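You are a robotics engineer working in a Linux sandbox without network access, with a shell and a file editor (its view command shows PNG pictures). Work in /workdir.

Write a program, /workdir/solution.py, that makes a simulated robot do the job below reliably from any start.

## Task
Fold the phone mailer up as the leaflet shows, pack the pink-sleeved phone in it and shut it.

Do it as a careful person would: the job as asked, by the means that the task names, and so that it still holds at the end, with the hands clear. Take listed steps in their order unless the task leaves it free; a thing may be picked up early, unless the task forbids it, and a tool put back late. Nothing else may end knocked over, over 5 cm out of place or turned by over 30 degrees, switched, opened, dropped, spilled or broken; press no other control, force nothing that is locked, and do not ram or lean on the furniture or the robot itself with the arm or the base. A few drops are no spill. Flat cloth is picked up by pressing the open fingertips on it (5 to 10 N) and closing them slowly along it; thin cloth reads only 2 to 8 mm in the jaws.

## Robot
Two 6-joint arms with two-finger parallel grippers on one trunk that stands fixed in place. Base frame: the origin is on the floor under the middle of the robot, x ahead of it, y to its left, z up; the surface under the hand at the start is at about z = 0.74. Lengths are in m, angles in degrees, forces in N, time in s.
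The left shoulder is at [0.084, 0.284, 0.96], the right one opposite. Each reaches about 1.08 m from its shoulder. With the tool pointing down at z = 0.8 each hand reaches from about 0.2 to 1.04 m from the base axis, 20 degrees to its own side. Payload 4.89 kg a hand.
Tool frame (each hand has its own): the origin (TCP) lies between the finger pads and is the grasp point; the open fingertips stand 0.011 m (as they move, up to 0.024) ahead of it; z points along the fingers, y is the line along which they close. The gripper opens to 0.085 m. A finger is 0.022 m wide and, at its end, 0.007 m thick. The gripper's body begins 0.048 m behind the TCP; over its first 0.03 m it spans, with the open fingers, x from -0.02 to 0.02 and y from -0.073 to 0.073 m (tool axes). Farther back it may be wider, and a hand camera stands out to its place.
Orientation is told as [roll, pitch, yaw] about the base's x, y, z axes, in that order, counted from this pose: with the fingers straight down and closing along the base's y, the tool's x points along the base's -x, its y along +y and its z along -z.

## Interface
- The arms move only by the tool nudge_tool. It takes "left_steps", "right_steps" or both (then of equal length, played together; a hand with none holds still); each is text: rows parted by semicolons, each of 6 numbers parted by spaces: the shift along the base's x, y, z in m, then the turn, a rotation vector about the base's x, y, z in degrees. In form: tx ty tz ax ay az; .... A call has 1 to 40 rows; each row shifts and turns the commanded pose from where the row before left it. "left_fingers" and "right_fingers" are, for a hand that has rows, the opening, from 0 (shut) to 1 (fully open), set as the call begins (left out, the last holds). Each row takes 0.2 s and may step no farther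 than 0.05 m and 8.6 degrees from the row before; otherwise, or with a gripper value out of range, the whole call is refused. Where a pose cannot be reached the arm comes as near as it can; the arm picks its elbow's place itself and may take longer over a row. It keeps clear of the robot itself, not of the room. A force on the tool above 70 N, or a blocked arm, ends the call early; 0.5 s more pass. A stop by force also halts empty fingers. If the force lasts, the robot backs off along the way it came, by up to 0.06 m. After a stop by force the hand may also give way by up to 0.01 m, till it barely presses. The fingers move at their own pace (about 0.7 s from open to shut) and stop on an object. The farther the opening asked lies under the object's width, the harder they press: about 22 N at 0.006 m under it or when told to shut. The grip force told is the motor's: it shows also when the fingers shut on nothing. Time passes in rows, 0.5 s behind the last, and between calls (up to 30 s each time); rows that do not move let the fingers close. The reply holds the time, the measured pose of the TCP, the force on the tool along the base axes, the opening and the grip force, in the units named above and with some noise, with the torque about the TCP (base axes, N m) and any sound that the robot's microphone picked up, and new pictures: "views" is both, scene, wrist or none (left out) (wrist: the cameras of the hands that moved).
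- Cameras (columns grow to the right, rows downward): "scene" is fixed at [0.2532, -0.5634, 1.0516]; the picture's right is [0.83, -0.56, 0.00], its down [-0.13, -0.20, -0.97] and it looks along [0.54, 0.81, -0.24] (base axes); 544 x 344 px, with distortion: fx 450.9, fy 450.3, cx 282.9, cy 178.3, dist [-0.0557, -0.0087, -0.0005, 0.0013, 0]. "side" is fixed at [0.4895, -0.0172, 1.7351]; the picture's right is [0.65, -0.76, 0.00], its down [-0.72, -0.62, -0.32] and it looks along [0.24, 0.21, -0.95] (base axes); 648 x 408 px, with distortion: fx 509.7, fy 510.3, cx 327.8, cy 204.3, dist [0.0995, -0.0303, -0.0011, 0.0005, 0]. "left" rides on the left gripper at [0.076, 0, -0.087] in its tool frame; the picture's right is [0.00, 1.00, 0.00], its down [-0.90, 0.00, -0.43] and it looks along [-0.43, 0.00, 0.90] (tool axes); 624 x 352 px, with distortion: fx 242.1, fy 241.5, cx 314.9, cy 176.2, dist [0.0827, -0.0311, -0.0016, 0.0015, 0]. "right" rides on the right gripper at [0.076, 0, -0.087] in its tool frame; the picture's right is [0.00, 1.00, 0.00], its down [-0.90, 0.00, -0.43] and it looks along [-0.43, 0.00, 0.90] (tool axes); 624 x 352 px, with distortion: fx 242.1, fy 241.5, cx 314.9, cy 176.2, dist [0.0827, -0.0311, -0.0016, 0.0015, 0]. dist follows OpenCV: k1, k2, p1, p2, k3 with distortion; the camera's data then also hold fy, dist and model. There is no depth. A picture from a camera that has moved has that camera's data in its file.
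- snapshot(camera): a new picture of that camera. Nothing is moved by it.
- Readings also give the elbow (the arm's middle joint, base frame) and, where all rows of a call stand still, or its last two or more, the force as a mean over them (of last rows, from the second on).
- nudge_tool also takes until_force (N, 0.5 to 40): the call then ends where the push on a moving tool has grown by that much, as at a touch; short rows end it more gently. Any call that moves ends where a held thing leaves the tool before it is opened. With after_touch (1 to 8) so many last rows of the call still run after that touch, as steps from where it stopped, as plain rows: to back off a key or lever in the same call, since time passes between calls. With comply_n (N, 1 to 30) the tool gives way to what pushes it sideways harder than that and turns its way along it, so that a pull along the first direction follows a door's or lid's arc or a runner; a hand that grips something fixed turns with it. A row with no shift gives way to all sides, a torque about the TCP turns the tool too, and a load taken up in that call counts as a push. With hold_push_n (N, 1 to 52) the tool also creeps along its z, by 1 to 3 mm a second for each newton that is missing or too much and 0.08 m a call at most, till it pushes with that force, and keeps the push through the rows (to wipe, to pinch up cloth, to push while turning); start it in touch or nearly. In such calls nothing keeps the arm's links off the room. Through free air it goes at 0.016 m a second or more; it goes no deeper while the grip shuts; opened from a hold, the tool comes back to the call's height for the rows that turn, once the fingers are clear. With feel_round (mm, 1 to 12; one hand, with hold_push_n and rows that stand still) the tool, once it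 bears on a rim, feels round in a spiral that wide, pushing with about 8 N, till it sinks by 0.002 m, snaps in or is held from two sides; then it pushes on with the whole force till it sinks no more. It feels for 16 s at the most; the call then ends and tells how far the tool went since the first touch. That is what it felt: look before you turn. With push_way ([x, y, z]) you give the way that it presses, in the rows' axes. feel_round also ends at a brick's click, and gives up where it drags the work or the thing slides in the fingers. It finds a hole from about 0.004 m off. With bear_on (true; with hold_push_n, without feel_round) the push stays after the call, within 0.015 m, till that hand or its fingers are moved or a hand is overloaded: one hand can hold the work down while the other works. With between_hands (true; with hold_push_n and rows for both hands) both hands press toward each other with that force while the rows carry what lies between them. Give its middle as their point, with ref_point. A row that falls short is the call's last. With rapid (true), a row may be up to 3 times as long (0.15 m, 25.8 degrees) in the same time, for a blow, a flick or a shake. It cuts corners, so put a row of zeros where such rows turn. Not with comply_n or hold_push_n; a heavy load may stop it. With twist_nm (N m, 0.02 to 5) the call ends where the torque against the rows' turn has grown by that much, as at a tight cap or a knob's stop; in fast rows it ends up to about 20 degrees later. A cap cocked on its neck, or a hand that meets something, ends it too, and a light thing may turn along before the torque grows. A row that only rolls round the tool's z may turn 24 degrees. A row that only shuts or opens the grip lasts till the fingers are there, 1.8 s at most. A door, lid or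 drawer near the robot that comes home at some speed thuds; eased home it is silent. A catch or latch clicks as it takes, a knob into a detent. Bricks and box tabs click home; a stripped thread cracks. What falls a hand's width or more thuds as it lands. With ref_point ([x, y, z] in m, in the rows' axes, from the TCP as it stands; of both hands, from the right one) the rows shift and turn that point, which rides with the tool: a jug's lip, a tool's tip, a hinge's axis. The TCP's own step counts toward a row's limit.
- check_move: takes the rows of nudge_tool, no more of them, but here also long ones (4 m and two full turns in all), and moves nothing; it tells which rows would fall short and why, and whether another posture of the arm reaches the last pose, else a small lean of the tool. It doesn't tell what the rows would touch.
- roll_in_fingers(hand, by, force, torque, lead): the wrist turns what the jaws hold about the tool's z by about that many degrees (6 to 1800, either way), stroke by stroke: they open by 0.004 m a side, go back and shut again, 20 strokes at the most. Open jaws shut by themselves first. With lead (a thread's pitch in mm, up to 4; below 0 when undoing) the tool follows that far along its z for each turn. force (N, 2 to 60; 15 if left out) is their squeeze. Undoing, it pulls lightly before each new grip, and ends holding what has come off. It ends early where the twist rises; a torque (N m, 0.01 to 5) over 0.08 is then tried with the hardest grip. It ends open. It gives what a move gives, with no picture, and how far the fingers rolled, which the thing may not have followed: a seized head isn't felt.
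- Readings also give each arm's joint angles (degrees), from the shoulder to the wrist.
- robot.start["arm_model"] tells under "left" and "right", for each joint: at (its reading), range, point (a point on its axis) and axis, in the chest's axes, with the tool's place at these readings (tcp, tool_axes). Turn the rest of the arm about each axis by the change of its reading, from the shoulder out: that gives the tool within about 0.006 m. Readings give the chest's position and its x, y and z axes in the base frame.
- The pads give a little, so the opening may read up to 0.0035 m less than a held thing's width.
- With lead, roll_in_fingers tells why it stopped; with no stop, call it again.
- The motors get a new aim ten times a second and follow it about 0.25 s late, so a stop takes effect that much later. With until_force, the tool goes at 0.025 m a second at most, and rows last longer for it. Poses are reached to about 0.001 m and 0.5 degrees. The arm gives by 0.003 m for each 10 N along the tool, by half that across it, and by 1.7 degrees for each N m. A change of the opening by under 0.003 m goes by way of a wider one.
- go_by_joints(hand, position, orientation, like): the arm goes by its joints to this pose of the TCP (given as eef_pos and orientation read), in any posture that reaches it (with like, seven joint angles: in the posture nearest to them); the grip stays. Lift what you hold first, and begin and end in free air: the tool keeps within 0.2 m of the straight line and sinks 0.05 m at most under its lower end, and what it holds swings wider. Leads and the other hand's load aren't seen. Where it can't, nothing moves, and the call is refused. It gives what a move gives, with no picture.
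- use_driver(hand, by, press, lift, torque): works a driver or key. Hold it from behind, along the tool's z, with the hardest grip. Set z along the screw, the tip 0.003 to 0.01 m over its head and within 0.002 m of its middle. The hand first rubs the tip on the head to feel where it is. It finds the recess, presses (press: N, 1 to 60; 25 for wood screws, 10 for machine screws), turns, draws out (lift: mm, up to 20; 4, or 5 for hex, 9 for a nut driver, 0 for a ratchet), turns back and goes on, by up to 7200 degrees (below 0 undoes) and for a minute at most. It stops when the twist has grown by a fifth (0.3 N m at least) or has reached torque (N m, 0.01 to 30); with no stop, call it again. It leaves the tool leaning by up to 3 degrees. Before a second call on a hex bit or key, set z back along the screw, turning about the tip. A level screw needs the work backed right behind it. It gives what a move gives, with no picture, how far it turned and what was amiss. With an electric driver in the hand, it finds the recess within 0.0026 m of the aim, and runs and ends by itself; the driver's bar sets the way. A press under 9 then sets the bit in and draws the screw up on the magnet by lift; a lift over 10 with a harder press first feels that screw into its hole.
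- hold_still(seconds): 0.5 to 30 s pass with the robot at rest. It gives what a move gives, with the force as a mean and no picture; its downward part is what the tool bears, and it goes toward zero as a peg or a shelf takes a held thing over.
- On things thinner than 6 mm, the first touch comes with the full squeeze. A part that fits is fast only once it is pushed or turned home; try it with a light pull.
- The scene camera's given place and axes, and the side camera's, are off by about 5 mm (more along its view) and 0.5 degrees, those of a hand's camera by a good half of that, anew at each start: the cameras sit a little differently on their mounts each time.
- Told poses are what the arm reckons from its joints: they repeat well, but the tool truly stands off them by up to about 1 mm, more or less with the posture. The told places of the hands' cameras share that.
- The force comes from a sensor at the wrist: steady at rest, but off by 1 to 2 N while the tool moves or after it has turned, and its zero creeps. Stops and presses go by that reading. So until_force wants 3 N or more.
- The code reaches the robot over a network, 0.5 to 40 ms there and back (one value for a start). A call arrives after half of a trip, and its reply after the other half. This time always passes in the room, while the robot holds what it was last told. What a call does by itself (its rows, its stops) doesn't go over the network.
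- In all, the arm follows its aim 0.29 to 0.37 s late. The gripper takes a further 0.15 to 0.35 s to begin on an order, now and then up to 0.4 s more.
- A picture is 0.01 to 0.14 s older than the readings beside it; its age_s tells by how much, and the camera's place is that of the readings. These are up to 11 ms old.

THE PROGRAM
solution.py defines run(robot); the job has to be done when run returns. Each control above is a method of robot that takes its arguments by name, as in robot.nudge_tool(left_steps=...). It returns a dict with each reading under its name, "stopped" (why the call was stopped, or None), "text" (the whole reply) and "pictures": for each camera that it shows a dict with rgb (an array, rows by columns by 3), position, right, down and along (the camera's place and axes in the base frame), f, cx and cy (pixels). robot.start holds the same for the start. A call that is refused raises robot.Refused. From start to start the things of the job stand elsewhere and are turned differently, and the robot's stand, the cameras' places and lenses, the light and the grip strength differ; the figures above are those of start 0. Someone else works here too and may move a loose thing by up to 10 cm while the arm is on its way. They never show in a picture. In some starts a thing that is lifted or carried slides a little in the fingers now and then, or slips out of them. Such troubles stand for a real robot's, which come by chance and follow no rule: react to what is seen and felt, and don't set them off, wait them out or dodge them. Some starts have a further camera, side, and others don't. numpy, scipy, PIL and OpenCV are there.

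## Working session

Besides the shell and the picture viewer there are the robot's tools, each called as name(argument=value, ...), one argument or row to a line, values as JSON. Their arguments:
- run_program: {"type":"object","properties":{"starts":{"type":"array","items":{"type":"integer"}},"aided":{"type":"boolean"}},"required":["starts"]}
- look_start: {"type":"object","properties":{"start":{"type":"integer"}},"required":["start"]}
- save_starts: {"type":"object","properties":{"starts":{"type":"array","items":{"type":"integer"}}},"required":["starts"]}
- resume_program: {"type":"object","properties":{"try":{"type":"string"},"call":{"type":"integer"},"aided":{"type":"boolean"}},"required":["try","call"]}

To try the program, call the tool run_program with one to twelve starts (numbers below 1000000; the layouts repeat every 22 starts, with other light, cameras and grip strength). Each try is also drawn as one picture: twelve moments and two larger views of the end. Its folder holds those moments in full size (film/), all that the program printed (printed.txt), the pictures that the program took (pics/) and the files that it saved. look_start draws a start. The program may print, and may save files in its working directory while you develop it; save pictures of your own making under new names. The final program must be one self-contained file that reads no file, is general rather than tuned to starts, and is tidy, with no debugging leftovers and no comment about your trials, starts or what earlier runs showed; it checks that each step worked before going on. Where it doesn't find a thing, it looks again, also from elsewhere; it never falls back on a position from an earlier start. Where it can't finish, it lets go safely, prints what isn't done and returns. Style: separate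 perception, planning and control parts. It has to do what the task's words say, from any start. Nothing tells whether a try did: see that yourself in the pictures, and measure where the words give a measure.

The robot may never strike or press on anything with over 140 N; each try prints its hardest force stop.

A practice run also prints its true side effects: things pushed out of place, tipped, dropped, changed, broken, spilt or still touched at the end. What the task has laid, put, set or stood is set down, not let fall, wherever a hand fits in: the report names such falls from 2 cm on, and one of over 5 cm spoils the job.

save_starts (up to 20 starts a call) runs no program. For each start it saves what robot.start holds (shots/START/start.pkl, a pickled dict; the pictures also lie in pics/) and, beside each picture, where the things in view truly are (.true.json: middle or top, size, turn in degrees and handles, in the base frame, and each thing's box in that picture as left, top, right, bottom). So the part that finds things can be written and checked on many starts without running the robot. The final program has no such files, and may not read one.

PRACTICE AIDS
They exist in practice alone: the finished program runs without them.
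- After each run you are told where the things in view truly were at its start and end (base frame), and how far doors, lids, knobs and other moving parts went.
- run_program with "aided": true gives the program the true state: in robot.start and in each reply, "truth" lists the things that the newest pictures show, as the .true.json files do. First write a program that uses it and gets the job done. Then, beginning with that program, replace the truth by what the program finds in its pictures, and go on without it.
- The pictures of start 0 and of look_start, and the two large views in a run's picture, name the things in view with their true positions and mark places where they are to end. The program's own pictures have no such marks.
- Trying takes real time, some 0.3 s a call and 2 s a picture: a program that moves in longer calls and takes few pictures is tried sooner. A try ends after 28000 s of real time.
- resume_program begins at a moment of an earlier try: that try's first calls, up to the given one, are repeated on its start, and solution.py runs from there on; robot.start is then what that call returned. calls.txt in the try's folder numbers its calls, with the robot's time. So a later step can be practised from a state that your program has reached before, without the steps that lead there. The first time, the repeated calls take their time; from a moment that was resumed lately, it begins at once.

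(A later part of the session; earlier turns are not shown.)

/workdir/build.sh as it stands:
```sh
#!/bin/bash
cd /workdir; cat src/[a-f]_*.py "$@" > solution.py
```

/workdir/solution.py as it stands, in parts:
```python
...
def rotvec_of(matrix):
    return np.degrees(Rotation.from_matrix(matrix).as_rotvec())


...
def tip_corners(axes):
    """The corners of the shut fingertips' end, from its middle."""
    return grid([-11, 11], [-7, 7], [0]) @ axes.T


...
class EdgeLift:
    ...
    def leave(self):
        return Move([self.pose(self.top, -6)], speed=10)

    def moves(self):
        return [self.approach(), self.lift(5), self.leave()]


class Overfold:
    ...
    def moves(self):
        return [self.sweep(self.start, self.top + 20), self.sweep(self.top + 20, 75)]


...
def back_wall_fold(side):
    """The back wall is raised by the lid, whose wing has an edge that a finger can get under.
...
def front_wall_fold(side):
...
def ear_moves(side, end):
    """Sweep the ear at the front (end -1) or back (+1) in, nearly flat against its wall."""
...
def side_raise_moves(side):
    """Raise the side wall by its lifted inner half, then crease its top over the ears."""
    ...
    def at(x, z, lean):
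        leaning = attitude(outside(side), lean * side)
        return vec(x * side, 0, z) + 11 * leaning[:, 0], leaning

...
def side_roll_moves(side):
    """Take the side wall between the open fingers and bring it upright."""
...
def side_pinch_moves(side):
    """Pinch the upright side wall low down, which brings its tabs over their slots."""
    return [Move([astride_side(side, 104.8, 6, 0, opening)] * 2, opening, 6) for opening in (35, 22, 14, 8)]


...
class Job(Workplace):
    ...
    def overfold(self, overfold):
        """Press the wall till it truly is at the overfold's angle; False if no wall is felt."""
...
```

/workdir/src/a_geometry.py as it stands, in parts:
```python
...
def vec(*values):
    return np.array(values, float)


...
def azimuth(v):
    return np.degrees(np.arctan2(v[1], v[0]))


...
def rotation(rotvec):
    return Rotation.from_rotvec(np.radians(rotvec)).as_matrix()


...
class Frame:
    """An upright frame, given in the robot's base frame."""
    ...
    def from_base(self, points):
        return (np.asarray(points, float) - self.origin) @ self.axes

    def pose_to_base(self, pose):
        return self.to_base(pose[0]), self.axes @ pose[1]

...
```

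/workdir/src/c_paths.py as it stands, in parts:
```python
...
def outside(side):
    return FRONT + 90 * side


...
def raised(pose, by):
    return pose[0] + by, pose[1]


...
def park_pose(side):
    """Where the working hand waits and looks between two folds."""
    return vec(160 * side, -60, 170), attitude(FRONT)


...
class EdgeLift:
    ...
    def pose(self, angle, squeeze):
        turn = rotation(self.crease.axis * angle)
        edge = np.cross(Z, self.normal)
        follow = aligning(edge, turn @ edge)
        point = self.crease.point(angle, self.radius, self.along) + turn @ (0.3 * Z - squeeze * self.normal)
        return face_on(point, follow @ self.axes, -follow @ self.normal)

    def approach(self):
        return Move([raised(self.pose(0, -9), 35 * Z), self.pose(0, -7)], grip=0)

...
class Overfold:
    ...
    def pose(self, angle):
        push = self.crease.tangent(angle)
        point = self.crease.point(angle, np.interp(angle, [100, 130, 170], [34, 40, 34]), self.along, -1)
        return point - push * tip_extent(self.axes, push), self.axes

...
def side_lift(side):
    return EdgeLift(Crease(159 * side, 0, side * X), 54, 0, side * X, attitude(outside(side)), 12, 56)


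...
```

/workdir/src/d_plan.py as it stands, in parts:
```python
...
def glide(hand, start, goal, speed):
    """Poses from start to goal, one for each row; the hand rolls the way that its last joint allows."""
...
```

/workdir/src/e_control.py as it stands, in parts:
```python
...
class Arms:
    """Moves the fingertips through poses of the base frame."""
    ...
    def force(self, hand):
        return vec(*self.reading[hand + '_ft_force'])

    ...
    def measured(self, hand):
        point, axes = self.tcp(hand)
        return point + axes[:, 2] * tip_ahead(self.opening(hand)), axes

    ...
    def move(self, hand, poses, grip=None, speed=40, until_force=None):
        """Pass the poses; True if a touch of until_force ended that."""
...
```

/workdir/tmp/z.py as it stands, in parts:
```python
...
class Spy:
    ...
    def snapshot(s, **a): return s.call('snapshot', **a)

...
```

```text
truly, parts that move: phone mailer right front ear turns from 90 (shut) to 0 (open) degrees: -0 at the start, -36.5 to 161.2 on the way, 89.5 at the end; phone mailer front wall turns from 90 (shut) to 0 (open) degrees: 0 at the start, 0 to 148.6 on the way, 88.6 at the end; phone mailer right outer wall turns from 90 (shut) to 0 (open) degrees: -0 at the start, -0 to 91 on the way, 89.5 at the end; phone mailer left inner wall turns from 90 (shut) to 0 (open) degrees: 0 at the start, 0 to 109 on the way, 92 at the end; phone mailer right wall top turns from 90 (shut) to 0 (open) degrees: 0 at the start, 0 to 98.8 on the way, 88.5 at the end; phone mailer right inner wall turns from 90 (shut) to 0 (open) degrees: 0 at the start, 0 to 103.1 on the way, 90.7 at the end; phone mailer left wall top turns from 90 (shut) to 0 (open) degrees: 0 at the start, -0.8 to 99 on the way, 87.2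 at the end; phone mailer left front ear turns from 90 (shut) to 0 (open) degrees: -0 at the start, -36.5 to 161.4 on the way, 89.8 at the end
The phone is packed and the mailer is shut.

start 130: the program ran to its end; ended at 829 s after 390 calls; force stops 0; side effects: none; picture: runs/053_start130/film.png
truly, at the start (base frame, m): phone mailer middle [0.75, 0.047, 0.741], turned -71.0 degrees; pink-sleeved phone middle [0.863, 0.332, 0.75], turned 100.0 degrees; phone mailer inside top [0.754, 0.048, 0.743], turned -71.0 degrees; phone mailer left inner wall middle [0.688, 0.226, 0.741], turned to 0.0 degrees (shut 90.0, open 0.0); phone mailer left wall top middle [0.697, 0.198, 0.741], turned to 0.0 degrees (shut 90.0, open 0.0); phone mailer left back ear middle [0.788, 0.194, 0.741], turned to 0.0 degrees (shut 90.0, open 0.0); phone mailer left outer wall middle [0.707, 0.17, 0.741], turned to -0.0 degrees (shut 90.0, open 0.0); phone mailer right front ear middle [0.712, -0.099, 0.741], turned to -0.0 degrees (shut 90.0, open 0.0); phone mailer left lid wing middle [0.875, 0.209, 0.741], turned to 0.0 degrees (shut 90.0, open 0.0); phone mailer left front ear middle [0.629, 0.138, 0.741], turned to -0.0 degrees (shut 90.0, open 0.0); phone mailer front wall middle [0.669, 0.019, 0.741], turned to 0.0 degrees (shut 90.0, open 0.0); phone mailer right wall top middle [0.802, -0.104, 0.741], turned to 0.0 degrees (shut 90.0, open 0.0); phone mailer right inner wall middle [0.812, -0.132, 0.741], turned to 0.0 degrees (shut 90.0, open 0.0); phone mailer right outer wall middle [0.793, -0.076, 0.741], turned to -0.0 degrees (shut 90.0, open 0.0); phone mailer back wall middle [0.831, 0.075, 0.741], turned to -0.0 degrees (shut 90.0, open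 0.0); phone mailer lid middle [0.91, 0.103, 0.741], turned to -0.0 degrees (shut 90.0, open 0.0)
truly, at the end (base frame, m): phone mailer middle [0.678, 0.035, 0.741], turned -92.0 degrees; pink-sleeved phone middle [0.677, 0.034, 0.753], turned 178.0 degrees; phone mailer inside top [0.682, 0.035, 0.743], turned -92.0 degrees; phone mailer left front ear middle [0.648, 0.136, 0.767], turned to 90.0 degrees (shut 90.0, open 0.0); phone mailer left wall top middle [0.682, 0.135, 0.795], turned to 88.6 degrees (shut 90.0, open 0.0); phone mailer tuck flap middle [0.621, 0.038, 0.771], turned to 90.7 degrees (shut 90.0, open 0.0); phone mailer front wall middle [0.618, 0.038, 0.768], turned to 88.9 degrees (shut 90.0, open 0.0); phone mailer right front ear middle [0.64, -0.063, 0.767], turned to 89.5 degrees (shut 90.0, open 0.0); phone mailer left lid wing middle [0.68, 0.124, 0.775], turned to 100.5 degrees (shut 90.0, open 0.0); phone mailer left outer wall middle [0.682, 0.139, 0.768], turned to 89.5 degrees (shut 90.0, open 0.0); phone mailer left inner wall middle [0.681, 0.132, 0.769], turned to 90.6 degrees (shut 90.0, open 0.0); phone mailer right wall top middle [0.674, -0.065, 0.795], turned to 89.2 degrees (shut 90.0, open 0.0); phone mailer lid middle [0.678, 0.035, 0.794], turned to 88.8 degrees (shut 90.0, open 0.0); phone mailer right lid wing middle [0.673, -0.053, 0.775], turned to 100.4 degrees (shut 90.0, open 0.0); phone mailer right outer wall middle [0.674, -0.068, 0.768], turned to 89.5 degrees (shut 90.0, open 0.0); phone mailer right inner wall middle [0.674, -0.061, 0.769], turned to 90.1 degrees (shut 90.0, open 0.0)
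truly, parts that move: phone mailer left inner wall turns from 90 (shut) to 0 (open) degrees: 0 at the start, 0 to 102.8 on the way, 90.6 at the end; phone mailer left wall top turns from 90 (shut) to 0 (open) degrees: 0 at the start, 0 to 99.3 on the way, 88.6 at the end; phone mailer left back ear turns from 90 (shut) to 0 (open) degrees: 0 at the start, -51 to 164.9 on the way, 90.1 at the end; phone mailer left outer wall turns from 90 (shut) to 0 (open) degrees: -0 at the start, -0 to 90.8 on the way, 89.5 at the end; phone mailer right front ear turns from 90 (shut) to 0 (open) degrees: -0 at the start, -38.6 to 161.3 on the way, 89.5 at the end; phone mailer left lid wing turns from 90 (shut) to 0 (open) degrees: 0 at the start, 0 to 172 on the way, 100.5 at the end; phone mailer left front ear turns from 90 (shut) to 0 (open) degrees: -0 at the start, -38.6 to 160 on the way, 90 at the end; phone mailer front wall turns from 90 (shut) to 0 (open) degrees: 0 at the start, 0 to 149.1 on the way, 88.9 at the end
The phone is packed and the mailer is shut.

start 131: the program ran to its end; ended at 453 s after 216 calls; force stops 1, the hardest at 70 N; side effects: none; picture: runs/053_start131/film.png
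truly, at the start (base frame, m): phone mailer middle [0.767, -0.242, 0.741], turned -170.0 degrees; pink-sleeved phone middle [0.956, -0.02, 0.75], turned 170.0 degrees; phone mailer inside top [0.768, -0.246, 0.743], turned -170.0 degrees; phone mailer right inner wall middle [0.581, -0.274, 0.741], turned to 0.0 degrees (shut 90.0, open 0.0); phone mailer right wall top middle [0.61, -0.269, 0.741], turned to 0.0 degrees (shut 90.0, open 0.0); phone mailer right back ear middle [0.657, -0.346, 0.741], turned to 0.0 degrees (shut 90.0, open 0.0); phone mailer right outer wall middle [0.639, -0.264, 0.741], turned to -0.0 degrees (shut 90.0, open 0.0); phone mailer right lid wing middle [0.686, -0.43, 0.741], turned to 0.0 degrees (shut 90.0, open 0.0); phone mailer right front ear middle [0.629, -0.18, 0.741], turned to -0.0 degrees (shut 90.0, open 0.0); phone mailer back wall middle [0.782, -0.327, 0.741], turned to -0.0 degrees (shut 90.0, open 0.0); phone mailer lid middle [0.796, -0.409, 0.741], turned to -0.0 degrees (shut 90.0, open 0.0); phone mailer front wall middle [0.753, -0.158, 0.741], turned to 0.0 degrees (shut 90.0, open 0.0); phone mailer tuck flap middle [0.809, -0.488, 0.741], turned to -0.0 degrees (shut 90.0, open 0.0)
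truly, at the end (base frame, m): phone mailer middle [0.664, -0.32, 0.741], turned 106.0 degrees; pink-sleeved phone middle [0.442, -0.543, 0.75], turned -137.0 degrees; phone mailer inside top [0.661, -0.321, 0.743], turned 106.0 degrees; phone mailer tuck flap middle [0.544, -0.355, 0.917], turned to -0.0 degrees (shut 90.0, open 0.0); phone mailer lid middle [0.58, -0.345, 0.845], turned to -24.6 degrees (shut 90.0, open 0.0); phone mailer right lid wing middle [0.548, -0.238, 0.847], turned to 1.1 degrees (shut 90.0, open 0.0); phone mailer left lid wing middle [0.61, -0.452, 0.847], turned to 0.0 degrees (shut 90.0, open 0.0); phone mailer back wall middle [0.607, -0.337, 0.768], turned to 87.2 degrees (shut 90.0, open 0.0); phone mailer right back ear middle [0.604, -0.237, 0.768], turned to 96.0 degrees (shut 90.0, open 0.0); phone mailer left back ear middle [0.658, -0.423, 0.768], turned to 97.7 degrees (shut 90.0, open 0.0); phone mailer right front ear middle [0.669, -0.217, 0.767], turned to 94.4 degrees (shut 90.0, open 0.0); phone mailer right outer wall middle [0.628, -0.196, 0.742], turned to 0.1 degrees (shut 90.0, open 0.0); phone mailer front wall middle [0.722, -0.304, 0.768], turned to 89.0 degrees (shut 90.0, open 0.0); phone mailer left front ear middle [0.724, -0.405, 0.767], turned to 95.2 degrees (shut 90.0, open 0.0); phone mailer right wall top middle [0.62, -0.167, 0.742], turned to 0.7 degrees (shut 90.0, open 0.0); phone mailer left outer wall middle [0.701, -0.445, 0.742], turned to 0.0 degrees (shut 90.0, open 0.0)
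truly, parts that move: phone mailer right inner wall turns from 90 (shut) to 0 (open) degrees: 0 at the start, 0 to 0 on the way, -0 at the end; phone mailer right wall top turns from 90 (shut) to 0 (open) degrees: 0 at the start, 0 to 1 on the way, 0.7 at the end; phone mailer right back ear turns from 90 (shut) to 0 (open) degrees: 0 at the start, -50.1 to 161.6 on the way, 96 at the end; phone mailer right outer wall turns from 90 (shut) to 0 (open) degrees: -0 at the start, -0.1 to 0.1 on the way, 0.1 at the end; phone mailer right lid wing turns from 90 (shut) to 0 (open) degrees: 0 at the start, 0 to 7.8 on the way, 1.1 at the end; phone mailer right front ear turns from 90 (shut) to 0 (open) degrees: -0 at the start, -34.8 to 159.2 on the way, 94.4 at the end; phone mailer back wall turns from 90 (shut) to 0 (open) degrees: -0 at the start, -0 to 153.4 on the way, 87.2 at the end; phone mailer lid turns from 90 (shut) to 0 (open) degrees: -0 at the start, -48.2 to 44.6 on the way, -24.6 at the end
Stopped: stopped in row 6 (right hand): the force on the tool passed its limit at 70 N (the readings are from after the stop); the commanded pose is now the measured one. Not done: roll and lock a side wall; go to the other side; roll and lock a side wall; fold a wing of the lid; go to the other side; fold a wing of the lid; fold the tuck flap; pack the phone; shut the lid.

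start 140: the program ran to its end; ended at 1023 s after 481 calls; force stops 0; side effects: none; picture: runs/053_start140/film.png
truly, at the start (base frame, m): phone mailer middle [0.479, -0.571, 0.741], turned -108.0 degrees; pink-sleeved phone middle [0.674, -0.317, 0.75], turned -116.0 degrees; phone mailer inside top [0.482, -0.572, 0.743], turned -108.0 degrees; phone mailer back wall middle [0.56, -0.597, 0.741], turned to -0.0 degrees (shut 90.0, open 0.0); phone mailer right back ear middle [0.521, -0.717, 0.741], turned to 0.0 degrees (shut 90.0, open 0.0); phone mailer right outer wall middle [0.439, -0.695, 0.741], turned to -0.0 degrees (shut 90.0, open 0.0); phone mailer right wall top middle [0.43, -0.724, 0.741], turned to 0.0 degrees (shut 90.0, open 0.0); phone mailer front wall middle [0.397, -0.545, 0.741], turned to 0.0 degrees (shut 90.0, open 0.0); phone mailer right inner wall middle [0.421, -0.752, 0.741], turned to 0.0 degrees (shut 90.0, open 0.0); phone mailer lid middle [0.64, -0.622, 0.741], turned to -0.0 degrees (shut 90.0, open 0.0); phone mailer right front ear middle [0.36, -0.666, 0.741], turned to -0.0 degrees (shut 90.0, open 0.0); phone mailer right lid wing middle [0.608, -0.729, 0.741], turned to 0.0 degrees (shut 90.0, open 0.0); phone mailer left back ear middle [0.597, -0.477, 0.741], turned to 0.0 degrees (shut 90.0, open 0.0); phone mailer left outer wall middle [0.518, -0.447, 0.741], turned to -0.0 degrees (shut 90.0, open 0.0); phone mailer left lid wing middle [0.675, -0.517, 0.741], turned to 0.0 degrees (shut 90.0, open 0.0); phone mailer left wall top middle [0.527, -0.419, 0.741], turned to 0.0 degrees (shut 90.0, open 0.0)
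truly, at the end (base frame, m): phone mailer middle [0.639, -0.371, 0.741], turned -96.0 degrees; pink-sleeved phone middle [0.64, -0.373, 0.753], turned 174.0 degrees; phone mailer inside top [0.643, -0.371, 0.743], turned -96.0 degrees; phone mailer tuck flap middle [0.583, -0.365, 0.771], turned to 90.7 degrees (shut 90.0, open 0.0); phone mailer front wall middle [0.58, -0.364, 0.768], turned to 88.9 degrees (shut 90.0, open 0.0); phone mailer lid middle [0.64, -0.371, 0.794], turned to 88.9 degrees (shut 90.0, open 0.0); phone mailer right wall top middle [0.629, -0.47, 0.795], turned to 89.8 degrees (shut 90.0, open 0.0); phone mailer right front ear middle [0.595, -0.467, 0.767], turned to 89.5 degrees (shut 90.0, open 0.0); phone mailer right lid wing middle [0.629, -0.459, 0.775], turned to 100.6 degrees (shut 90.0, open 0.0); phone mailer right inner wall middle [0.629, -0.467, 0.768], turned to 89.4 degrees (shut 90.0, open 0.0); phone mailer right outer wall middle [0.628, -0.474, 0.768], turned to 89.5 degrees (shut 90.0, open 0.0); phone mailer left wall top middle [0.65, -0.271, 0.795], turned to 89.1 degrees (shut 90.0, open 0.0); phone mailer left front ear middle [0.617, -0.268, 0.767], turned to 89.5 degrees (shut 90.0, open 0.0); phone mailer left lid wing middle [0.648, -0.283, 0.775], turned to 100.4 degrees (shut 90.0, open 0.0); phone mailer left inner wall middle [0.65, -0.275, 0.769], turned to 90.1 degrees (shut 90.0, open 0.0); phone mailer right back ear middle [0.661, -0.474, 0.766], turned to 89.5 degrees (shut 90.0, open 0.0)
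truly, parts that move: phone mailer back wall turns from 90 (shut) to 0 (open) degrees: -0 at the start, -0 to 153.6 on the way, 91.4 at the end; phone mailer right back ear turns from 90 (shut) to 0 (open) degrees: 0 at the start, -55.1 to 164.1 on the way, 89.5 at the end; phone mailer right outer wall turns from 90 (shut) to 0 (open) degrees: -0 at the start, -0.1 to 90.9 on the way, 89.5 at the end; phone mailer right wall top turns from 90 (shut) to 0 (open) degrees: 0 at the start, -0.2 to 98.3 on the way, 89.8 at the end; phone mailer front wall turns from 90 (shut) to 0 (open) degrees: 0 at the start, 0 to 148.8 on the way, 88.9 at the end; phone mailer right inner wall turns from 90 (shut) to 0 (open) degrees: 0 at the start, 0 to 108.7 on the way, 89.4 at the end; phone mailer lid turns from 90 (shut) to 0 (open) degrees: -0 at the start, -50.1 to 89 on the way, 88.9 at the end; phone mailer right front ear turns from 90 (shut) to 0 (open) degrees: -0 at the start, -37 to 160.2 on the way, 89.5 at the end
The phone is packed and the mailer is shut.

start 143: the program ran to its end; ended at 1021 s after 469 calls; force stops 0; side effects: none; picture: runs/053_start143/film.png
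truly, at the start (base frame, m): phone mailer middle [0.566, -0.563, 0.741], turned -151.0 degrees; pink-sleeved phone middle [0.682, -0.351, 0.75], turned 13.0 degrees; phone mailer inside top [0.568, -0.566, 0.743], turned -151.0 degrees; phone mailer right outer wall middle [0.452, -0.625, 0.741], turned to -0.0 degrees (shut 90.0, open 0.0); phone mailer right front ear middle [0.416, -0.549, 0.741], turned to -0.0 degrees (shut 90.0, open 0.0); phone mailer right wall top middle [0.426, -0.639, 0.741], turned to 0.0 degrees (shut 90.0, open 0.0); phone mailer right inner wall middle [0.4, -0.654, 0.741], turned to 0.0 degrees (shut 90.0, open 0.0); phone mailer front wall middle [0.526, -0.488, 0.741], turned to 0.0 degrees (shut 90.0, open 0.0); phone mailer right back ear middle [0.496, -0.697, 0.741], turned to 0.0 degrees (shut 90.0, open 0.0); phone mailer back wall middle [0.607, -0.638, 0.741], turned to -0.0 degrees (shut 90.0, open 0.0); phone mailer right lid wing middle [0.551, -0.766, 0.741], turned to 0.0 degrees (shut 90.0, open 0.0); phone mailer lid middle [0.648, -0.712, 0.741], turned to -0.0 degrees (shut 90.0, open 0.0); phone mailer left front ear middle [0.637, -0.429, 0.741], turned to -0.0 degrees (shut 90.0, open 0.0); phone mailer left outer wall middle [0.681, -0.501, 0.741], turned to -0.0 degrees (shut 90.0, open 0.0); phone mailer left back ear middle [0.717, -0.577, 0.741], turned to 0.0 degrees (shut 90.0, open 0.0); phone mailer left wall top middle [0.707, -0.486, 0.741], turned to 0.0 degrees (shut 90.0, open 0.0)
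truly, at the end (base frame, m): phone mailer middle [0.668, -0.39, 0.741], turned -86.0 degrees; pink-sleeved phone middle [0.666, -0.388, 0.753], turned 4.0 degrees; phone mailer inside top [0.672, -0.39, 0.743], turned -86.0 degrees; phone mailer tuck flap middle [0.611, -0.394, 0.771], turned to 90.9 degrees (shut 90.0, open 0.0); phone mailer front wall middle [0.608, -0.394, 0.768], turned to 88.9 degrees (shut 90.0, open 0.0); phone mailer lid middle [0.668, -0.39, 0.794], turned to 88.6 degrees (shut 90.0, open 0.0); phone mailer left front ear middle [0.628, -0.292, 0.767], turned to 89.8 degrees (shut 90.0, open 0.0); phone mailer left wall top middle [0.661, -0.29, 0.795], turned to 89.0 degrees (shut 90.0, open 0.0); phone mailer right front ear middle [0.641, -0.492, 0.767], turned to 89.5 degrees (shut 90.0, open 0.0); phone mailer right wall top middle [0.674, -0.49, 0.795], turned to 89.4 degrees (shut 90.0, open 0.0); phone mailer left lid wing middle [0.661, -0.302, 0.775], turned to 100.4 degrees (shut 90.0, open 0.0); phone mailer right lid wing middle [0.672, -0.478, 0.775], turned to 100.6 degrees (shut 90.0, open 0.0); phone mailer left inner wall middle [0.661, -0.294, 0.769], turned to 90.2 degrees (shut 90.0, open 0.0); phone mailer left outer wall middle [0.661, -0.287, 0.768], turned to 89.5 degrees (shut 90.0, open 0.0); phone mailer right inner wall middle [0.674, -0.486, 0.769], turned to 89.8 degrees (shut 90.0, open 0.0); phone mailer right outer wall middle [0.675, -0.493, 0.768], turned to 89.5 degrees (shut 90.0, open 0.0)
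truly, parts that move: phone mailer right outer wall turns from 90 (shut) to 0 (open) degrees: -0 at the start, -0.1 to 90.9 on the way, 89.5 at the end; phone mailer right front ear turns from 90 (shut) to 0 (open) degrees: -0 at the start, -42 to 161.3 on the way, 89.5 at the end; phone mailer right wall top turns from 90 (shut) to 0 (open) degrees: 0 at the start, -0.6 to 99 on the way, 89.4 at the end; phone mailer right inner wall turns from 90 (shut) to 0 (open) degrees: 0 at the start, 0 to 109.4 on the way, 89.8 at the end; phone mailer front wall turns from 90 (shut) to 0 (open) degrees: 0 at the start, 0 to 150 on the way, 88.9 at the end; phone mailer right back ear turns from 90 (shut) to 0 (open) degrees: 0 at the start, -56.2 to 164.7 on the way, 89.5 at the end; phone mailer back wall turns from 90 (shut) to 0 (open) degrees: -0 at the start, -0 to 153.9 on the way, 91.4 at the end; phone mailer right lid wing turns from 90 (shut) to 0 (open) degrees: 0 at the start, -0.3 to 172 on the way, 100.6 at the end
The phone is packed and the mailer is shut.
```

```bash
cd /workdir
cp solution.py tmp/good_053.py; tail -n 32 runs/053_start131/calls.txt | cut -c1-260; grep -n -i "limit" runs/053_start127/calls.txt | cut -c1-300; ls runs/053_start131/pics | tail -6 | tr '\n' ' '; ls runs/053_start131/film | tr '\n' ' '
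```

```text
185 366.2 s nudge_tool
186 367.6 s nudge_tool
187 368.8 s nudge_tool
188 369.6 s nudge_tool
189 370.4 s nudge_tool
190 370.4 s snapshot
191 373.5 s nudge_tool
192 375.3 s nudge_tool
193 379.7 s nudge_tool
194 390.2 s hold_still
195 393.0 s nudge_tool
196 394.9 s nudge_tool
197 398.1 s nudge_tool
198 402.6 s nudge_tool
199 413.1 s hold_still
200 415.8 s nudge_tool
201 424.0 s nudge_tool
202 425.6 s nudge_tool
203 427.6 s nudge_tool
204 428.4 s nudge_tool
205 430.1 s nudge_tool
206 431.5 s nudge_tool
207 433.5 s nudge_tool
208 434.3 s nudge_tool
209 435.7 s nudge_tool
210 437.8 s nudge_tool
211 441.8 s nudge_tool
212 444.9 s nudge_tool
213 446.1 s nudge_tool
214 447.7 s nudge_tool
215 450.1 s nudge_tool
216 453.1 s nudge_tool
210_right.json 210_right.png 215_right.json 215_right.png 224_right.json 224_right.png 00_0s.png 01_22s.png 02_41s.png 03_69s.png 04_93s.png 05_115s.png 06_147s.png 07_190s.png 08_257s.png 09_323s.png 10_380s.png 11_453s.png 
```

View /workdir/runs/053_start131/film.png

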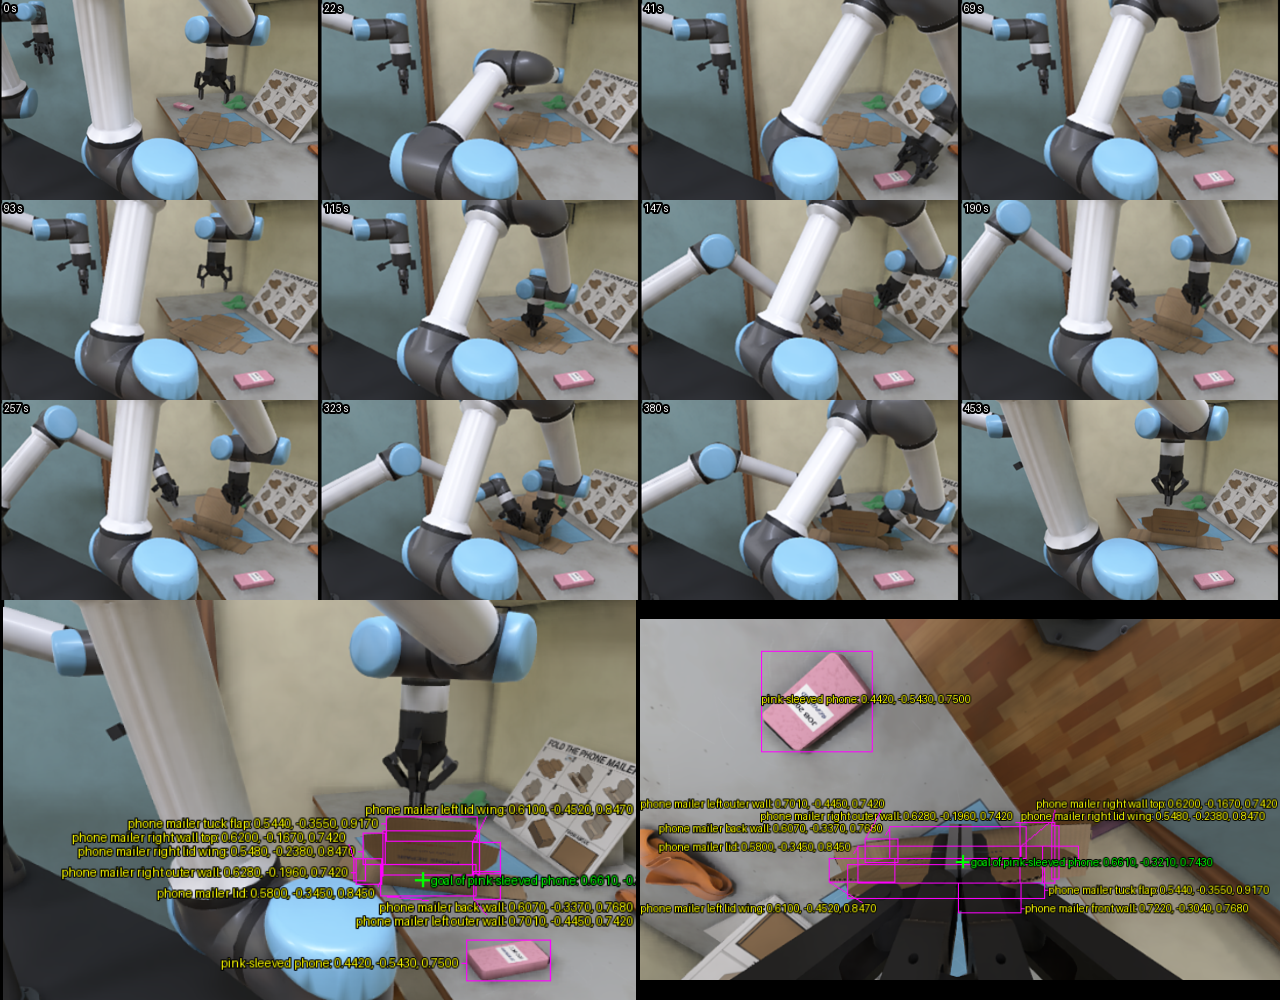

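```bash
cd /workdir && cat > tmp/probe.py <<'EOF'


np.set_printoptions(precision=1, suppress=True, linewidth=200)
def run(robot):
    arms = Arms(robot); h = 'right'; side = 1
    print({k: v for k, v in robot.start.items() if 'joint' in k or 'force' in k})
    p, axes = arms.measured(h)
    yaw = azimuth(axes[:, 0]) - outside(side)
    box = Frame(p - rotation(yaw * Z) @ park_pose(side)[0], yaw)
    print('program frame', box.origin, box.yaw, 'holder', box.from_base(arms.measured('left')[0]))
    def truth(cam):
        for t in robot.snapshot(camera=cam).get('truth') or []:
            n = t['name']
            if n == 'phone mailer' or 'wall' in n and ('left' in n or 'right' in n):
                print('  ', n, box.from_base(1000 * vec(*t['centre'])), t.get('yaw'), t.get('now'))
            elif 'mailer' not in n: print('  ', n, t.get('centre'))
    truth('right')
    lift = side_lift(side)
    a, b = map(box.pose_to_base, lift.approach().poses)
    def say(tag): print(tag, box.from_base(arms.measured(h)[0]), 'aim', box.from_base(arms.pose(h)[0]), arms.force(h) @ box.axes, arms.reading['right_joint angles'], arms.reading['stopped'])
    arms.grip[h] = 0
    print('rows', len(glide(h, arms.pose(h), a, 40)), len(glide(h, a, b, 40)))
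    arms.move(h, [a], speed=15); say('above')
    robot.snapshot(camera='right'); robot.snapshot(camera='scene')
    arms.move(h, [raised(b, 10 * Z)], speed=5, until_force=5); say('near')
    arms.move(h, [raised(b, -6 * Z)], speed=1, until_force=4); say('touch')
    robot.snapshot(camera='right'); robot.snapshot(camera='scene')
    arms.move(h, [a], speed=10); say('above')
    for dz in (6, 3):
        arms.move(h, [raised(b, dz * Z)], speed=40); say('fast to %d' % dz)
        arms.move(h, [a], speed=10)
EOF
./build.sh tmp/probe.py; ls runs | grep 053_start131
```

```text
053_start131
```

resume_program(
  try="053_start131",
  call=209,
  aided=true,
)

```text
start 131: the program ran to its end; ended at 450 s after 13 calls; force stops 0; side effects: post mailer is still touched; picture: runs/054_start131/film.png
truly, at the start (base frame, m): phone mailer middle [0.767, -0.242, 0.741], turned -170.0 degrees; pink-sleeved phone middle [0.956, -0.02, 0.75], turned 170.0 degrees; phone mailer inside top [0.768, -0.246, 0.743], turned -170.0 degrees; phone mailer right inner wall middle [0.581, -0.274, 0.741], turned to 0.0 degrees (shut 90.0, open 0.0); phone mailer right wall top middle [0.61, -0.269, 0.741], turned to 0.0 degrees (shut 90.0, open 0.0); phone mailer right back ear middle [0.657, -0.346, 0.741], turned to 0.0 degrees (shut 90.0, open 0.0); phone mailer right outer wall middle [0.639, -0.264, 0.741], turned to -0.0 degrees (shut 90.0, open 0.0); phone mailer right lid wing middle [0.686, -0.43, 0.741], turned to 0.0 degrees (shut 90.0, open 0.0); phone mailer right front ear middle [0.629, -0.18, 0.741], turned to -0.0 degrees (shut 90.0, open 0.0); phone mailer back wall middle [0.782, -0.327, 0.741], turned to -0.0 degrees (shut 90.0,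 open 0.0); phone mailer lid middle [0.796, -0.409, 0.741], turned to -0.0 degrees (shut 90.0, open 0.0); phone mailer front wall middle [0.753, -0.158, 0.741], turned to 0.0 degrees (shut 90.0, open 0.0); phone mailer tuck flap middle [0.809, -0.488, 0.741], turned to -0.0 degrees (shut 90.0, open 0.0)
truly, at the end (base frame, m): phone mailer middle [0.665, -0.32, 0.741], turned 106.0 degrees; pink-sleeved phone middle [0.442, -0.543, 0.75], turned -137.0 degrees; phone mailer inside top [0.661, -0.321, 0.743], turned 106.0 degrees; phone mailer right front ear middle [0.67, -0.217, 0.767], turned to 94.4 degrees (shut 90.0, open 0.0); phone mailer front wall middle [0.722, -0.304, 0.768], turned to 89.0 degrees (shut 90.0, open 0.0); phone mailer right back ear middle [0.604, -0.237, 0.768], turned to 96.0 degrees (shut 90.0, open 0.0); phone mailer back wall middle [0.607, -0.337, 0.768], turned to 87.3 degrees (shut 90.0, open 0.0); phone mailer right outer wall middle [0.628, -0.196, 0.742], turned to 0.1 degrees (shut 90.0, open 0.0); phone mailer right wall top middle [0.62, -0.167, 0.742], turned to 0.7 degrees (shut 90.0, open 0.0); phone mailer lid middle [0.58, -0.345, 0.845], turned to -24.6 degrees (shut 90.0, open 0.0); phone mailer left inner wall middle [0.718, -0.502, 0.742], turned to -0.0 degrees (shut 90.0, open 0.0); phone mailer right lid wing middle [0.549, -0.238, 0.847], turned to 1.1 degrees (shut 90.0, open 0.0); phone mailer left front ear middle [0.724, -0.405, 0.767], turned to 95.2 degrees (shut 90.0, open 0.0); phone mailer left back ear middle [0.658, -0.423, 0.768], turned to 97.7 degrees (shut 90.0, open 0.0); phone mailer left wall top middle [0.709, -0.474, 0.742], turned to -0.0 degrees (shut 90.0, open 0.0); phone mailer right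 inner wall middle [0.612, -0.139, 0.742], turned to -0.0 degrees (shut 90.0, open 0.0)
truly, parts that move: phone mailer right inner wall turns from 90 (shut) to 0 (open) degrees: 0 at the start, 0 to 0 on the way, -0 at the end; phone mailer right wall top turns from 90 (shut) to 0 (open) degrees: 0 at the start, 0 to 1 on the way, 0.7 at the end; phone mailer right back ear turns from 90 (shut) to 0 (open) degrees: 0 at the start, -50.1 to 161.6 on the way, 96 at the end; phone mailer right outer wall turns from 90 (shut) to 0 (open) degrees: -0 at the start, -0.1 to 0.1 on the way, 0.1 at the end; phone mailer right lid wing turns from 90 (shut) to 0 (open) degrees: 0 at the start, 0 to 7.8 on the way, 1.1 at the end; phone mailer right front ear turns from 90 (shut) to 0 (open) degrees: -0 at the start, -34.8 to 159.2 on the way, 94.4 at the end; phone mailer back wall turns from 90 (shut) to 0 (open) degrees: -0 at the start, -0 to 153.4 on the way, 87.3 at the end; phone mailer lid turns from 90 (shut) to 0 (open) degrees: -0 at the start, -48.2 to 44.6 on the way, -24.6 at the end
{'left_ft_force': [0.1, 5.2, 27.9], 'left_finger_force': 23.0, 'left_joint angles': [38.9, 66.9, 0.0, 45.4, 125.4, 81.7, -33.8], 'right_ft_force': [-2.1, 1.3, -0.6], 'right_finger_force': 18.1, 'right_joint angles': [-14.0, 32.7, 0.0, 78.8, 111.2, 89.7, -120.1], "right joints allow a turn about the tool's z of": [290.0, -50.0]}
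program frame [ 778.8 -285.9  738.1] -74.0 holder [ -32.9 -114.8    7. ]
   phone mailer [   1.4 -118.8    2.9] 106.0 None
   pink-sleeved phone [0.442, -0.543, 0.75]
   phone mailer right outer wall [-129.  -119.9    3.9] None 0.1
   phone mailer right wall top [-158.1 -119.9    3.9] None 0.7
   phone mailer right inner wall [-187.2 -119.9    3.9] None -0.0
   phone mailer left outer wall [ 131.5 -118.7    3.9] None 0.0
rows 5 1
above [233.7   0.6  36.6] aim [233.   -0.   35.3] [-0.9 -1.7  0.8] [-16.4, 51.5, 0.0, 66.6, 118.0, 90.0, -122.4] None
near [232.4   0.8  11.2] aim [231.    0.   10.3] [-0.7 -0.7 -0.6] [-16.2, 53.2, 0.0, 67.4, 120.6, 90.1, -122.3] None
touch [232.2   0.1   1.6] aim [232.2   0.1   1.6] [0.4 0.1 2.5] [-16.3, 53.8, 0.0, 67.8, 121.6, 90.0, -122.3] stopped in row 13 (right hand): the force on the tool changed by as much as was asked; the commanded pose now lies on the row's line, as far along as the tool got
above [232.8   0.1  34.4] aim [233.   -0.   35.3] [0.6 0.6 0.1] [-16.3, 51.4, 0.0, 67.1, 118.5, 90.1, -122.3] None
fast to 6 [231.2   0.4   5.8] aim [231.    0.    6.3] [-0.1  0.2  0.5] [-16.2, 53.5, 0.0, 67.7, 121.2, 90.1, -122.2] None
fast to 3 [230.4   0.5   2.6] aim [231.    0.    3.3] [0.6 0.6 0.5] [-16.1, 53.7, 0.0, 67.9, 121.5, 90.1, -122.2] None
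```

```bash
cd /workdir && sed -i 's/side = 1$/side = -1/' tmp/probe.py && cat >> tmp/probe.py <<'EOF'
    arms.move(h, [box.pose_to_base((park_pose(side)[0], lift.pose(0, -9)[1]))])
    try: arms.move(h, [a, b]); say('original')
    except Trouble as e: say('original')
EOF
./build.sh tmp/probe.py
```

```text
(no output)
```

resume_program(
  try="053_start131",
  call=209,
  aided=true,
)

```text
start 131: the program ran to its end; ended at 453 s after 15 calls; force stops 0; side effects: post mailer is still touched; picture: runs/055_start131/film.png
truly, at the start (base frame, m): phone mailer middle [0.767, -0.242, 0.741], turned -170.0 degrees; pink-sleeved phone middle [0.956, -0.02, 0.75], turned 170.0 degrees; phone mailer inside top [0.768, -0.246, 0.743], turned -170.0 degrees; phone mailer right inner wall middle [0.581, -0.274, 0.741], turned to 0.0 degrees (shut 90.0, open 0.0); phone mailer right wall top middle [0.61, -0.269, 0.741], turned to 0.0 degrees (shut 90.0, open 0.0); phone mailer right back ear middle [0.657, -0.346, 0.741], turned to 0.0 degrees (shut 90.0, open 0.0); phone mailer right outer wall middle [0.639, -0.264, 0.741], turned to -0.0 degrees (shut 90.0, open 0.0); phone mailer right lid wing middle [0.686, -0.43, 0.741], turned to 0.0 degrees (shut 90.0, open 0.0); phone mailer right front ear middle [0.629, -0.18, 0.741], turned to -0.0 degrees (shut 90.0, open 0.0); phone mailer back wall middle [0.782, -0.327, 0.741], turned to -0.0 degrees (shut 90.0, open 0.0); phone mailer lid middle [0.796, -0.409, 0.741], turned to -0.0 degrees (shut 90.0, open 0.0); phone mailer front wall middle [0.753, -0.158, 0.741], turned to 0.0 degrees (shut 90.0, open 0.0); phone mailer tuck flap middle [0.809, -0.488, 0.741], turned to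 -0.0 degrees (shut 90.0, open 0.0)
truly, at the end (base frame, m): phone mailer middle [0.665, -0.32, 0.741], turned 106.0 degrees; pink-sleeved phone middle [0.442, -0.543, 0.75], turned -137.0 degrees; phone mailer left inner wall middle [0.718, -0.502, 0.742], turned to -0.0 degrees (shut 90.0, open 0.0); phone mailer right front ear middle [0.67, -0.217, 0.767], turned to 94.4 degrees (shut 90.0, open 0.0); phone mailer front wall middle [0.722, -0.304, 0.768], turned to 89.0 degrees (shut 90.0, open 0.0); phone mailer right back ear middle [0.604, -0.237, 0.768], turned to 96.0 degrees (shut 90.0, open 0.0); phone mailer left wall top middle [0.709, -0.474, 0.742], turned to -0.0 degrees (shut 90.0, open 0.0); phone mailer back wall middle [0.607, -0.337, 0.768], turned to 87.2 degrees (shut 90.0, open 0.0); phone mailer right outer wall middle [0.628, -0.195, 0.742], turned to 0.1 degrees (shut 90.0, open 0.0); phone mailer left outer wall middle [0.701, -0.445, 0.742], turned to 0.0 degrees (shut 90.0, open 0.0); phone mailer right wall top middle [0.62, -0.167, 0.742], turned to 0.7 degrees (shut 90.0, open 0.0); phone mailer lid middle [0.58, -0.345, 0.845], turned to -24.6 degrees (shut 90.0, open 0.0); phone mailer left front ear middle [0.724, -0.405, 0.767], turned to 95.2 degrees (shut 90.0, open 0.0); phone mailer left back ear middle [0.658, -0.423, 0.768], turned to 97.7 degrees (shut 90.0, open 0.0); phone mailer right lid wing middle [0.549, -0.238, 0.847], turned to 1.1 degrees (shut 90.0, open 0.0); phone mailer right inner wall middle [0.612, -0.139, 0.742], turned to -0.0 degrees (shut 90.0, open 0.0)
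truly, parts that move: phone mailer right inner wall turns from 90 (shut) to 0 (open) degrees: 0 at the start, 0 to 0 on the way, -0 at the end; phone mailer right wall top turns from 90 (shut) to 0 (open) degrees: 0 at the start, 0 to 0.7 on the way, 0.7 at the end; phone mailer right back ear turns from 90 (shut) to 0 (open) degrees: 0 at the start, 0 to 96 on the way, 96 at the end; phone mailer right outer wall turns from 90 (shut) to 0 (open) degrees: -0 at the start, -0 to 0.1 on the way, 0.1 at the end; phone mailer right lid wing turns from 90 (shut) to 0 (open) degrees: 0 at the start, 0 to 1.2 on the way, 1.1 at the end; phone mailer right front ear turns from 90 (shut) to 0 (open) degrees: -0 at the start, -0 to 94.4 on the way, 94.4 at the end; phone mailer back wall turns from 90 (shut) to 0 (open) degrees: -0 at the start, -0 to 87.3 on the way, 87.2 at the end; phone mailer lid turns from 90 (shut) to 0 (open) degrees: -0 at the start, -24.6 to -0 on the way, -24.6 at the end
{'left_ft_force': [0.1, 5.2, 27.9], 'left_finger_force': 23.0, 'left_joint angles': [38.9, 66.9, 0.0, 45.4, 125.4, 81.7, -33.8], 'right_ft_force': [-2.1, 1.3, -0.6], 'right_finger_force': 18.1, 'right_joint angles': [-14.0, 32.7, 0.0, 78.8, 111.2, 89.7, -120.1], "right joints allow a turn about the tool's z of": [290.0, -50.0]}
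program frame [ 663.5 -319.   738.1] 106.0 holder [32.9 -5.2  7. ]
   phone mailer [-1.4 -1.2  2.9] 106.0 None
   pink-sleeved phone [0.442, -0.543, 0.75]
   phone mailer right outer wall [129.   -0.1   3.9] None 0.1
   phone mailer right wall top [158.1  -0.1   3.9] None 0.7
   phone mailer right inner wall [187.2  -0.1   3.9] None -0.0
   phone mailer left outer wall [-131.5   -1.3    3.9] None 0.0
rows 5 1
above [-233.7   -0.    36.5] aim [-233.     0.    35.3] [1.  1.1 1.1] [-21.9, 38.7, 0.0, 91.4, 130.1, 89.9, -128.0] None
near [-231.6   -0.2   11.8] aim [-231.    -0.    10.3] [ 0.5  0.6 -0.1] [-21.7, 40.8, 0.0, 92.1, 133.0, 90.0, -127.8] None
touch [-231.7    0.3    1.5] aim [-231.7    0.3    1.5] [0.6 0.2 4.3] [-21.8, 41.7, 0.0, 92.3, 134.0, 89.9, -127.8] stopped in row 12 (right hand): the force on the tool changed by as much as was asked; the commanded pose now lies on the row's line, as far along as the tool got
above [-234.    -0.8   34.5] aim [-233.     0.    35.3] [-0.2 -0.7 -0.6] [-21.8, 38.9, 0.0, 91.3, 130.3, 90.0, -127.9] None
fast to 6 [-230.7   -0.2    5.8] aim [-231.    -0.     6.3] [ 0.  -0.3 -0.6] [-21.7, 41.2, 0.0, 92.3, 133.7, 90.0, -127.7] None
fast to 3 [-230.4   -0.4    4. ] aim [-231.    -0.     3.3] [-0.3 -0.   0.9] [-21.6, 41.4, 0.0, 92.3, 133.9, 90.0, -127.7] None
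original [-231.3   -0.6    1.9] aim [-231.    -0.     0.3] [-0.9 -1.6  3.5] [-21.7, 41.7, 0.0, 92.2, 134.0, 90.0, -127.7] None
```

```bash
cd /workdir && cp tmp/good_053.py solution.py && cat > dev/low.py <<'EOF'
exec(open('/workdir/dev/off.py').read())
side=1
F={}
for n,f in (('back',back_wall_fold(side)),('front',front_wall_fold(side))):
    F[n+' lift']=f.lift.moves(); F[n+' rise']=[f.lift.leave()]+f.rise; F[n+' over']=f.overfold.moves()+[f.leave]
for e in (-1,1): F['ear%d'%e]=ear_moves(side,e)
F['side lift']=side_lift(side).moves(); F['side raise']=[side_lift(side).leave()]+side_raise_moves(side); F['roll']=side_roll_moves(side)+side_pinch_moves(side)
low=lambda p:(tip_corners(p[1])+p[0])[:,2].min()
for n,M in F.items():
    prev=M[0].poses[0]; out=[]
    for i,m in enumerate(M):
        for p in m.poses:
            rows=max(1,np.ceil(np.linalg.norm(p[0]-prev[0])/m.speed-1e-6),np.ceil(np.linalg.norm(rotvec_of(p[1]@prev[1].T))/8))
            v=(low(p)-low(prev))/rows/0.2
            if low(p)<9 and v<-8: out.append('m%d z%.1f at(%.0f %.0f) %.0fmm/s'%(i,low(p),*p[0][:2],v))
            prev=p
    print(n,out)
EOF
python3 dev/low.py; python3 - <<'EOF'
import numpy as np
for s in (127,129):
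    L=[l.split() for l in open('/workdir/runs/053_start%d/calls.txt'%s) if l[0].isdigit()]
    t=np.array([float(l[1]) for l in L]); d=np.diff(np.r_[0,t])
    H=[i for i,l in enumerate(L) if l[3]=='hold_still']
    print(s,[(i+1,round(d[i])) for i in H],len(L))
    for h in H[:2]: print('  ',' '.join('%.1f'%x for x in d[h-9:h+3]))
EOF
```

```text
back lift ['m0 z0.3 at(119 231) -175mm/s']
back rise ['m1 z1.5 at(110 231) -102mm/s', 'm2 z-0.4 at(110 221) -10mm/s']
back over ['m0 z6.2 at(50 26) -27mm/s']
front lift ['m0 z0.3 at(35 -130) -175mm/s']
front rise ['m1 z2.1 at(35 -126) -58mm/s']
front over ['m0 z8.2 at(35 -26) -31mm/s']
ear-1 []
ear1 []
side lift ['m0 z0.3 at(231 0) -175mm/s']
side raise ['m1 z1.7 at(232 0) -75mm/s']
roll ['m5 z6.0 at(87 0) -27mm/s']
127 [(85, 26), (115, 26), (136, 10), (141, 10), (170, 10), (175, 10), (198, 8), (219, 4), (250, 8), (270, 4), (284, 5), (316, 4), (367, 8), (372, 4), (378, 6)] 382
   0.8 1.6 1.9 1.4 3.6 4.0 2.0 1.0 1.0 25.5 2.8 1.8
   0.8 0.8 0.8 1.6 1.0 1.5 3.4 1.6 1.0 25.5 2.6 1.6
129 [(83, 26), (111, 26), (132, 10), (137, 10), (166, 10), (171, 10), (193, 8), (212, 4), (242, 8), (263, 4), (277, 4), (309, 4), (361, 8), (366, 4), (372, 6)] 376
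   0.9 1.7 1.1 1.5 3.7 4.1 2.1 1.1 1.1 25.5 2.9 1.7
   2.0 1.3 0.9 1.7 1.1 1.5 3.5 1.7 1.1 25.5 2.7 1.5
```

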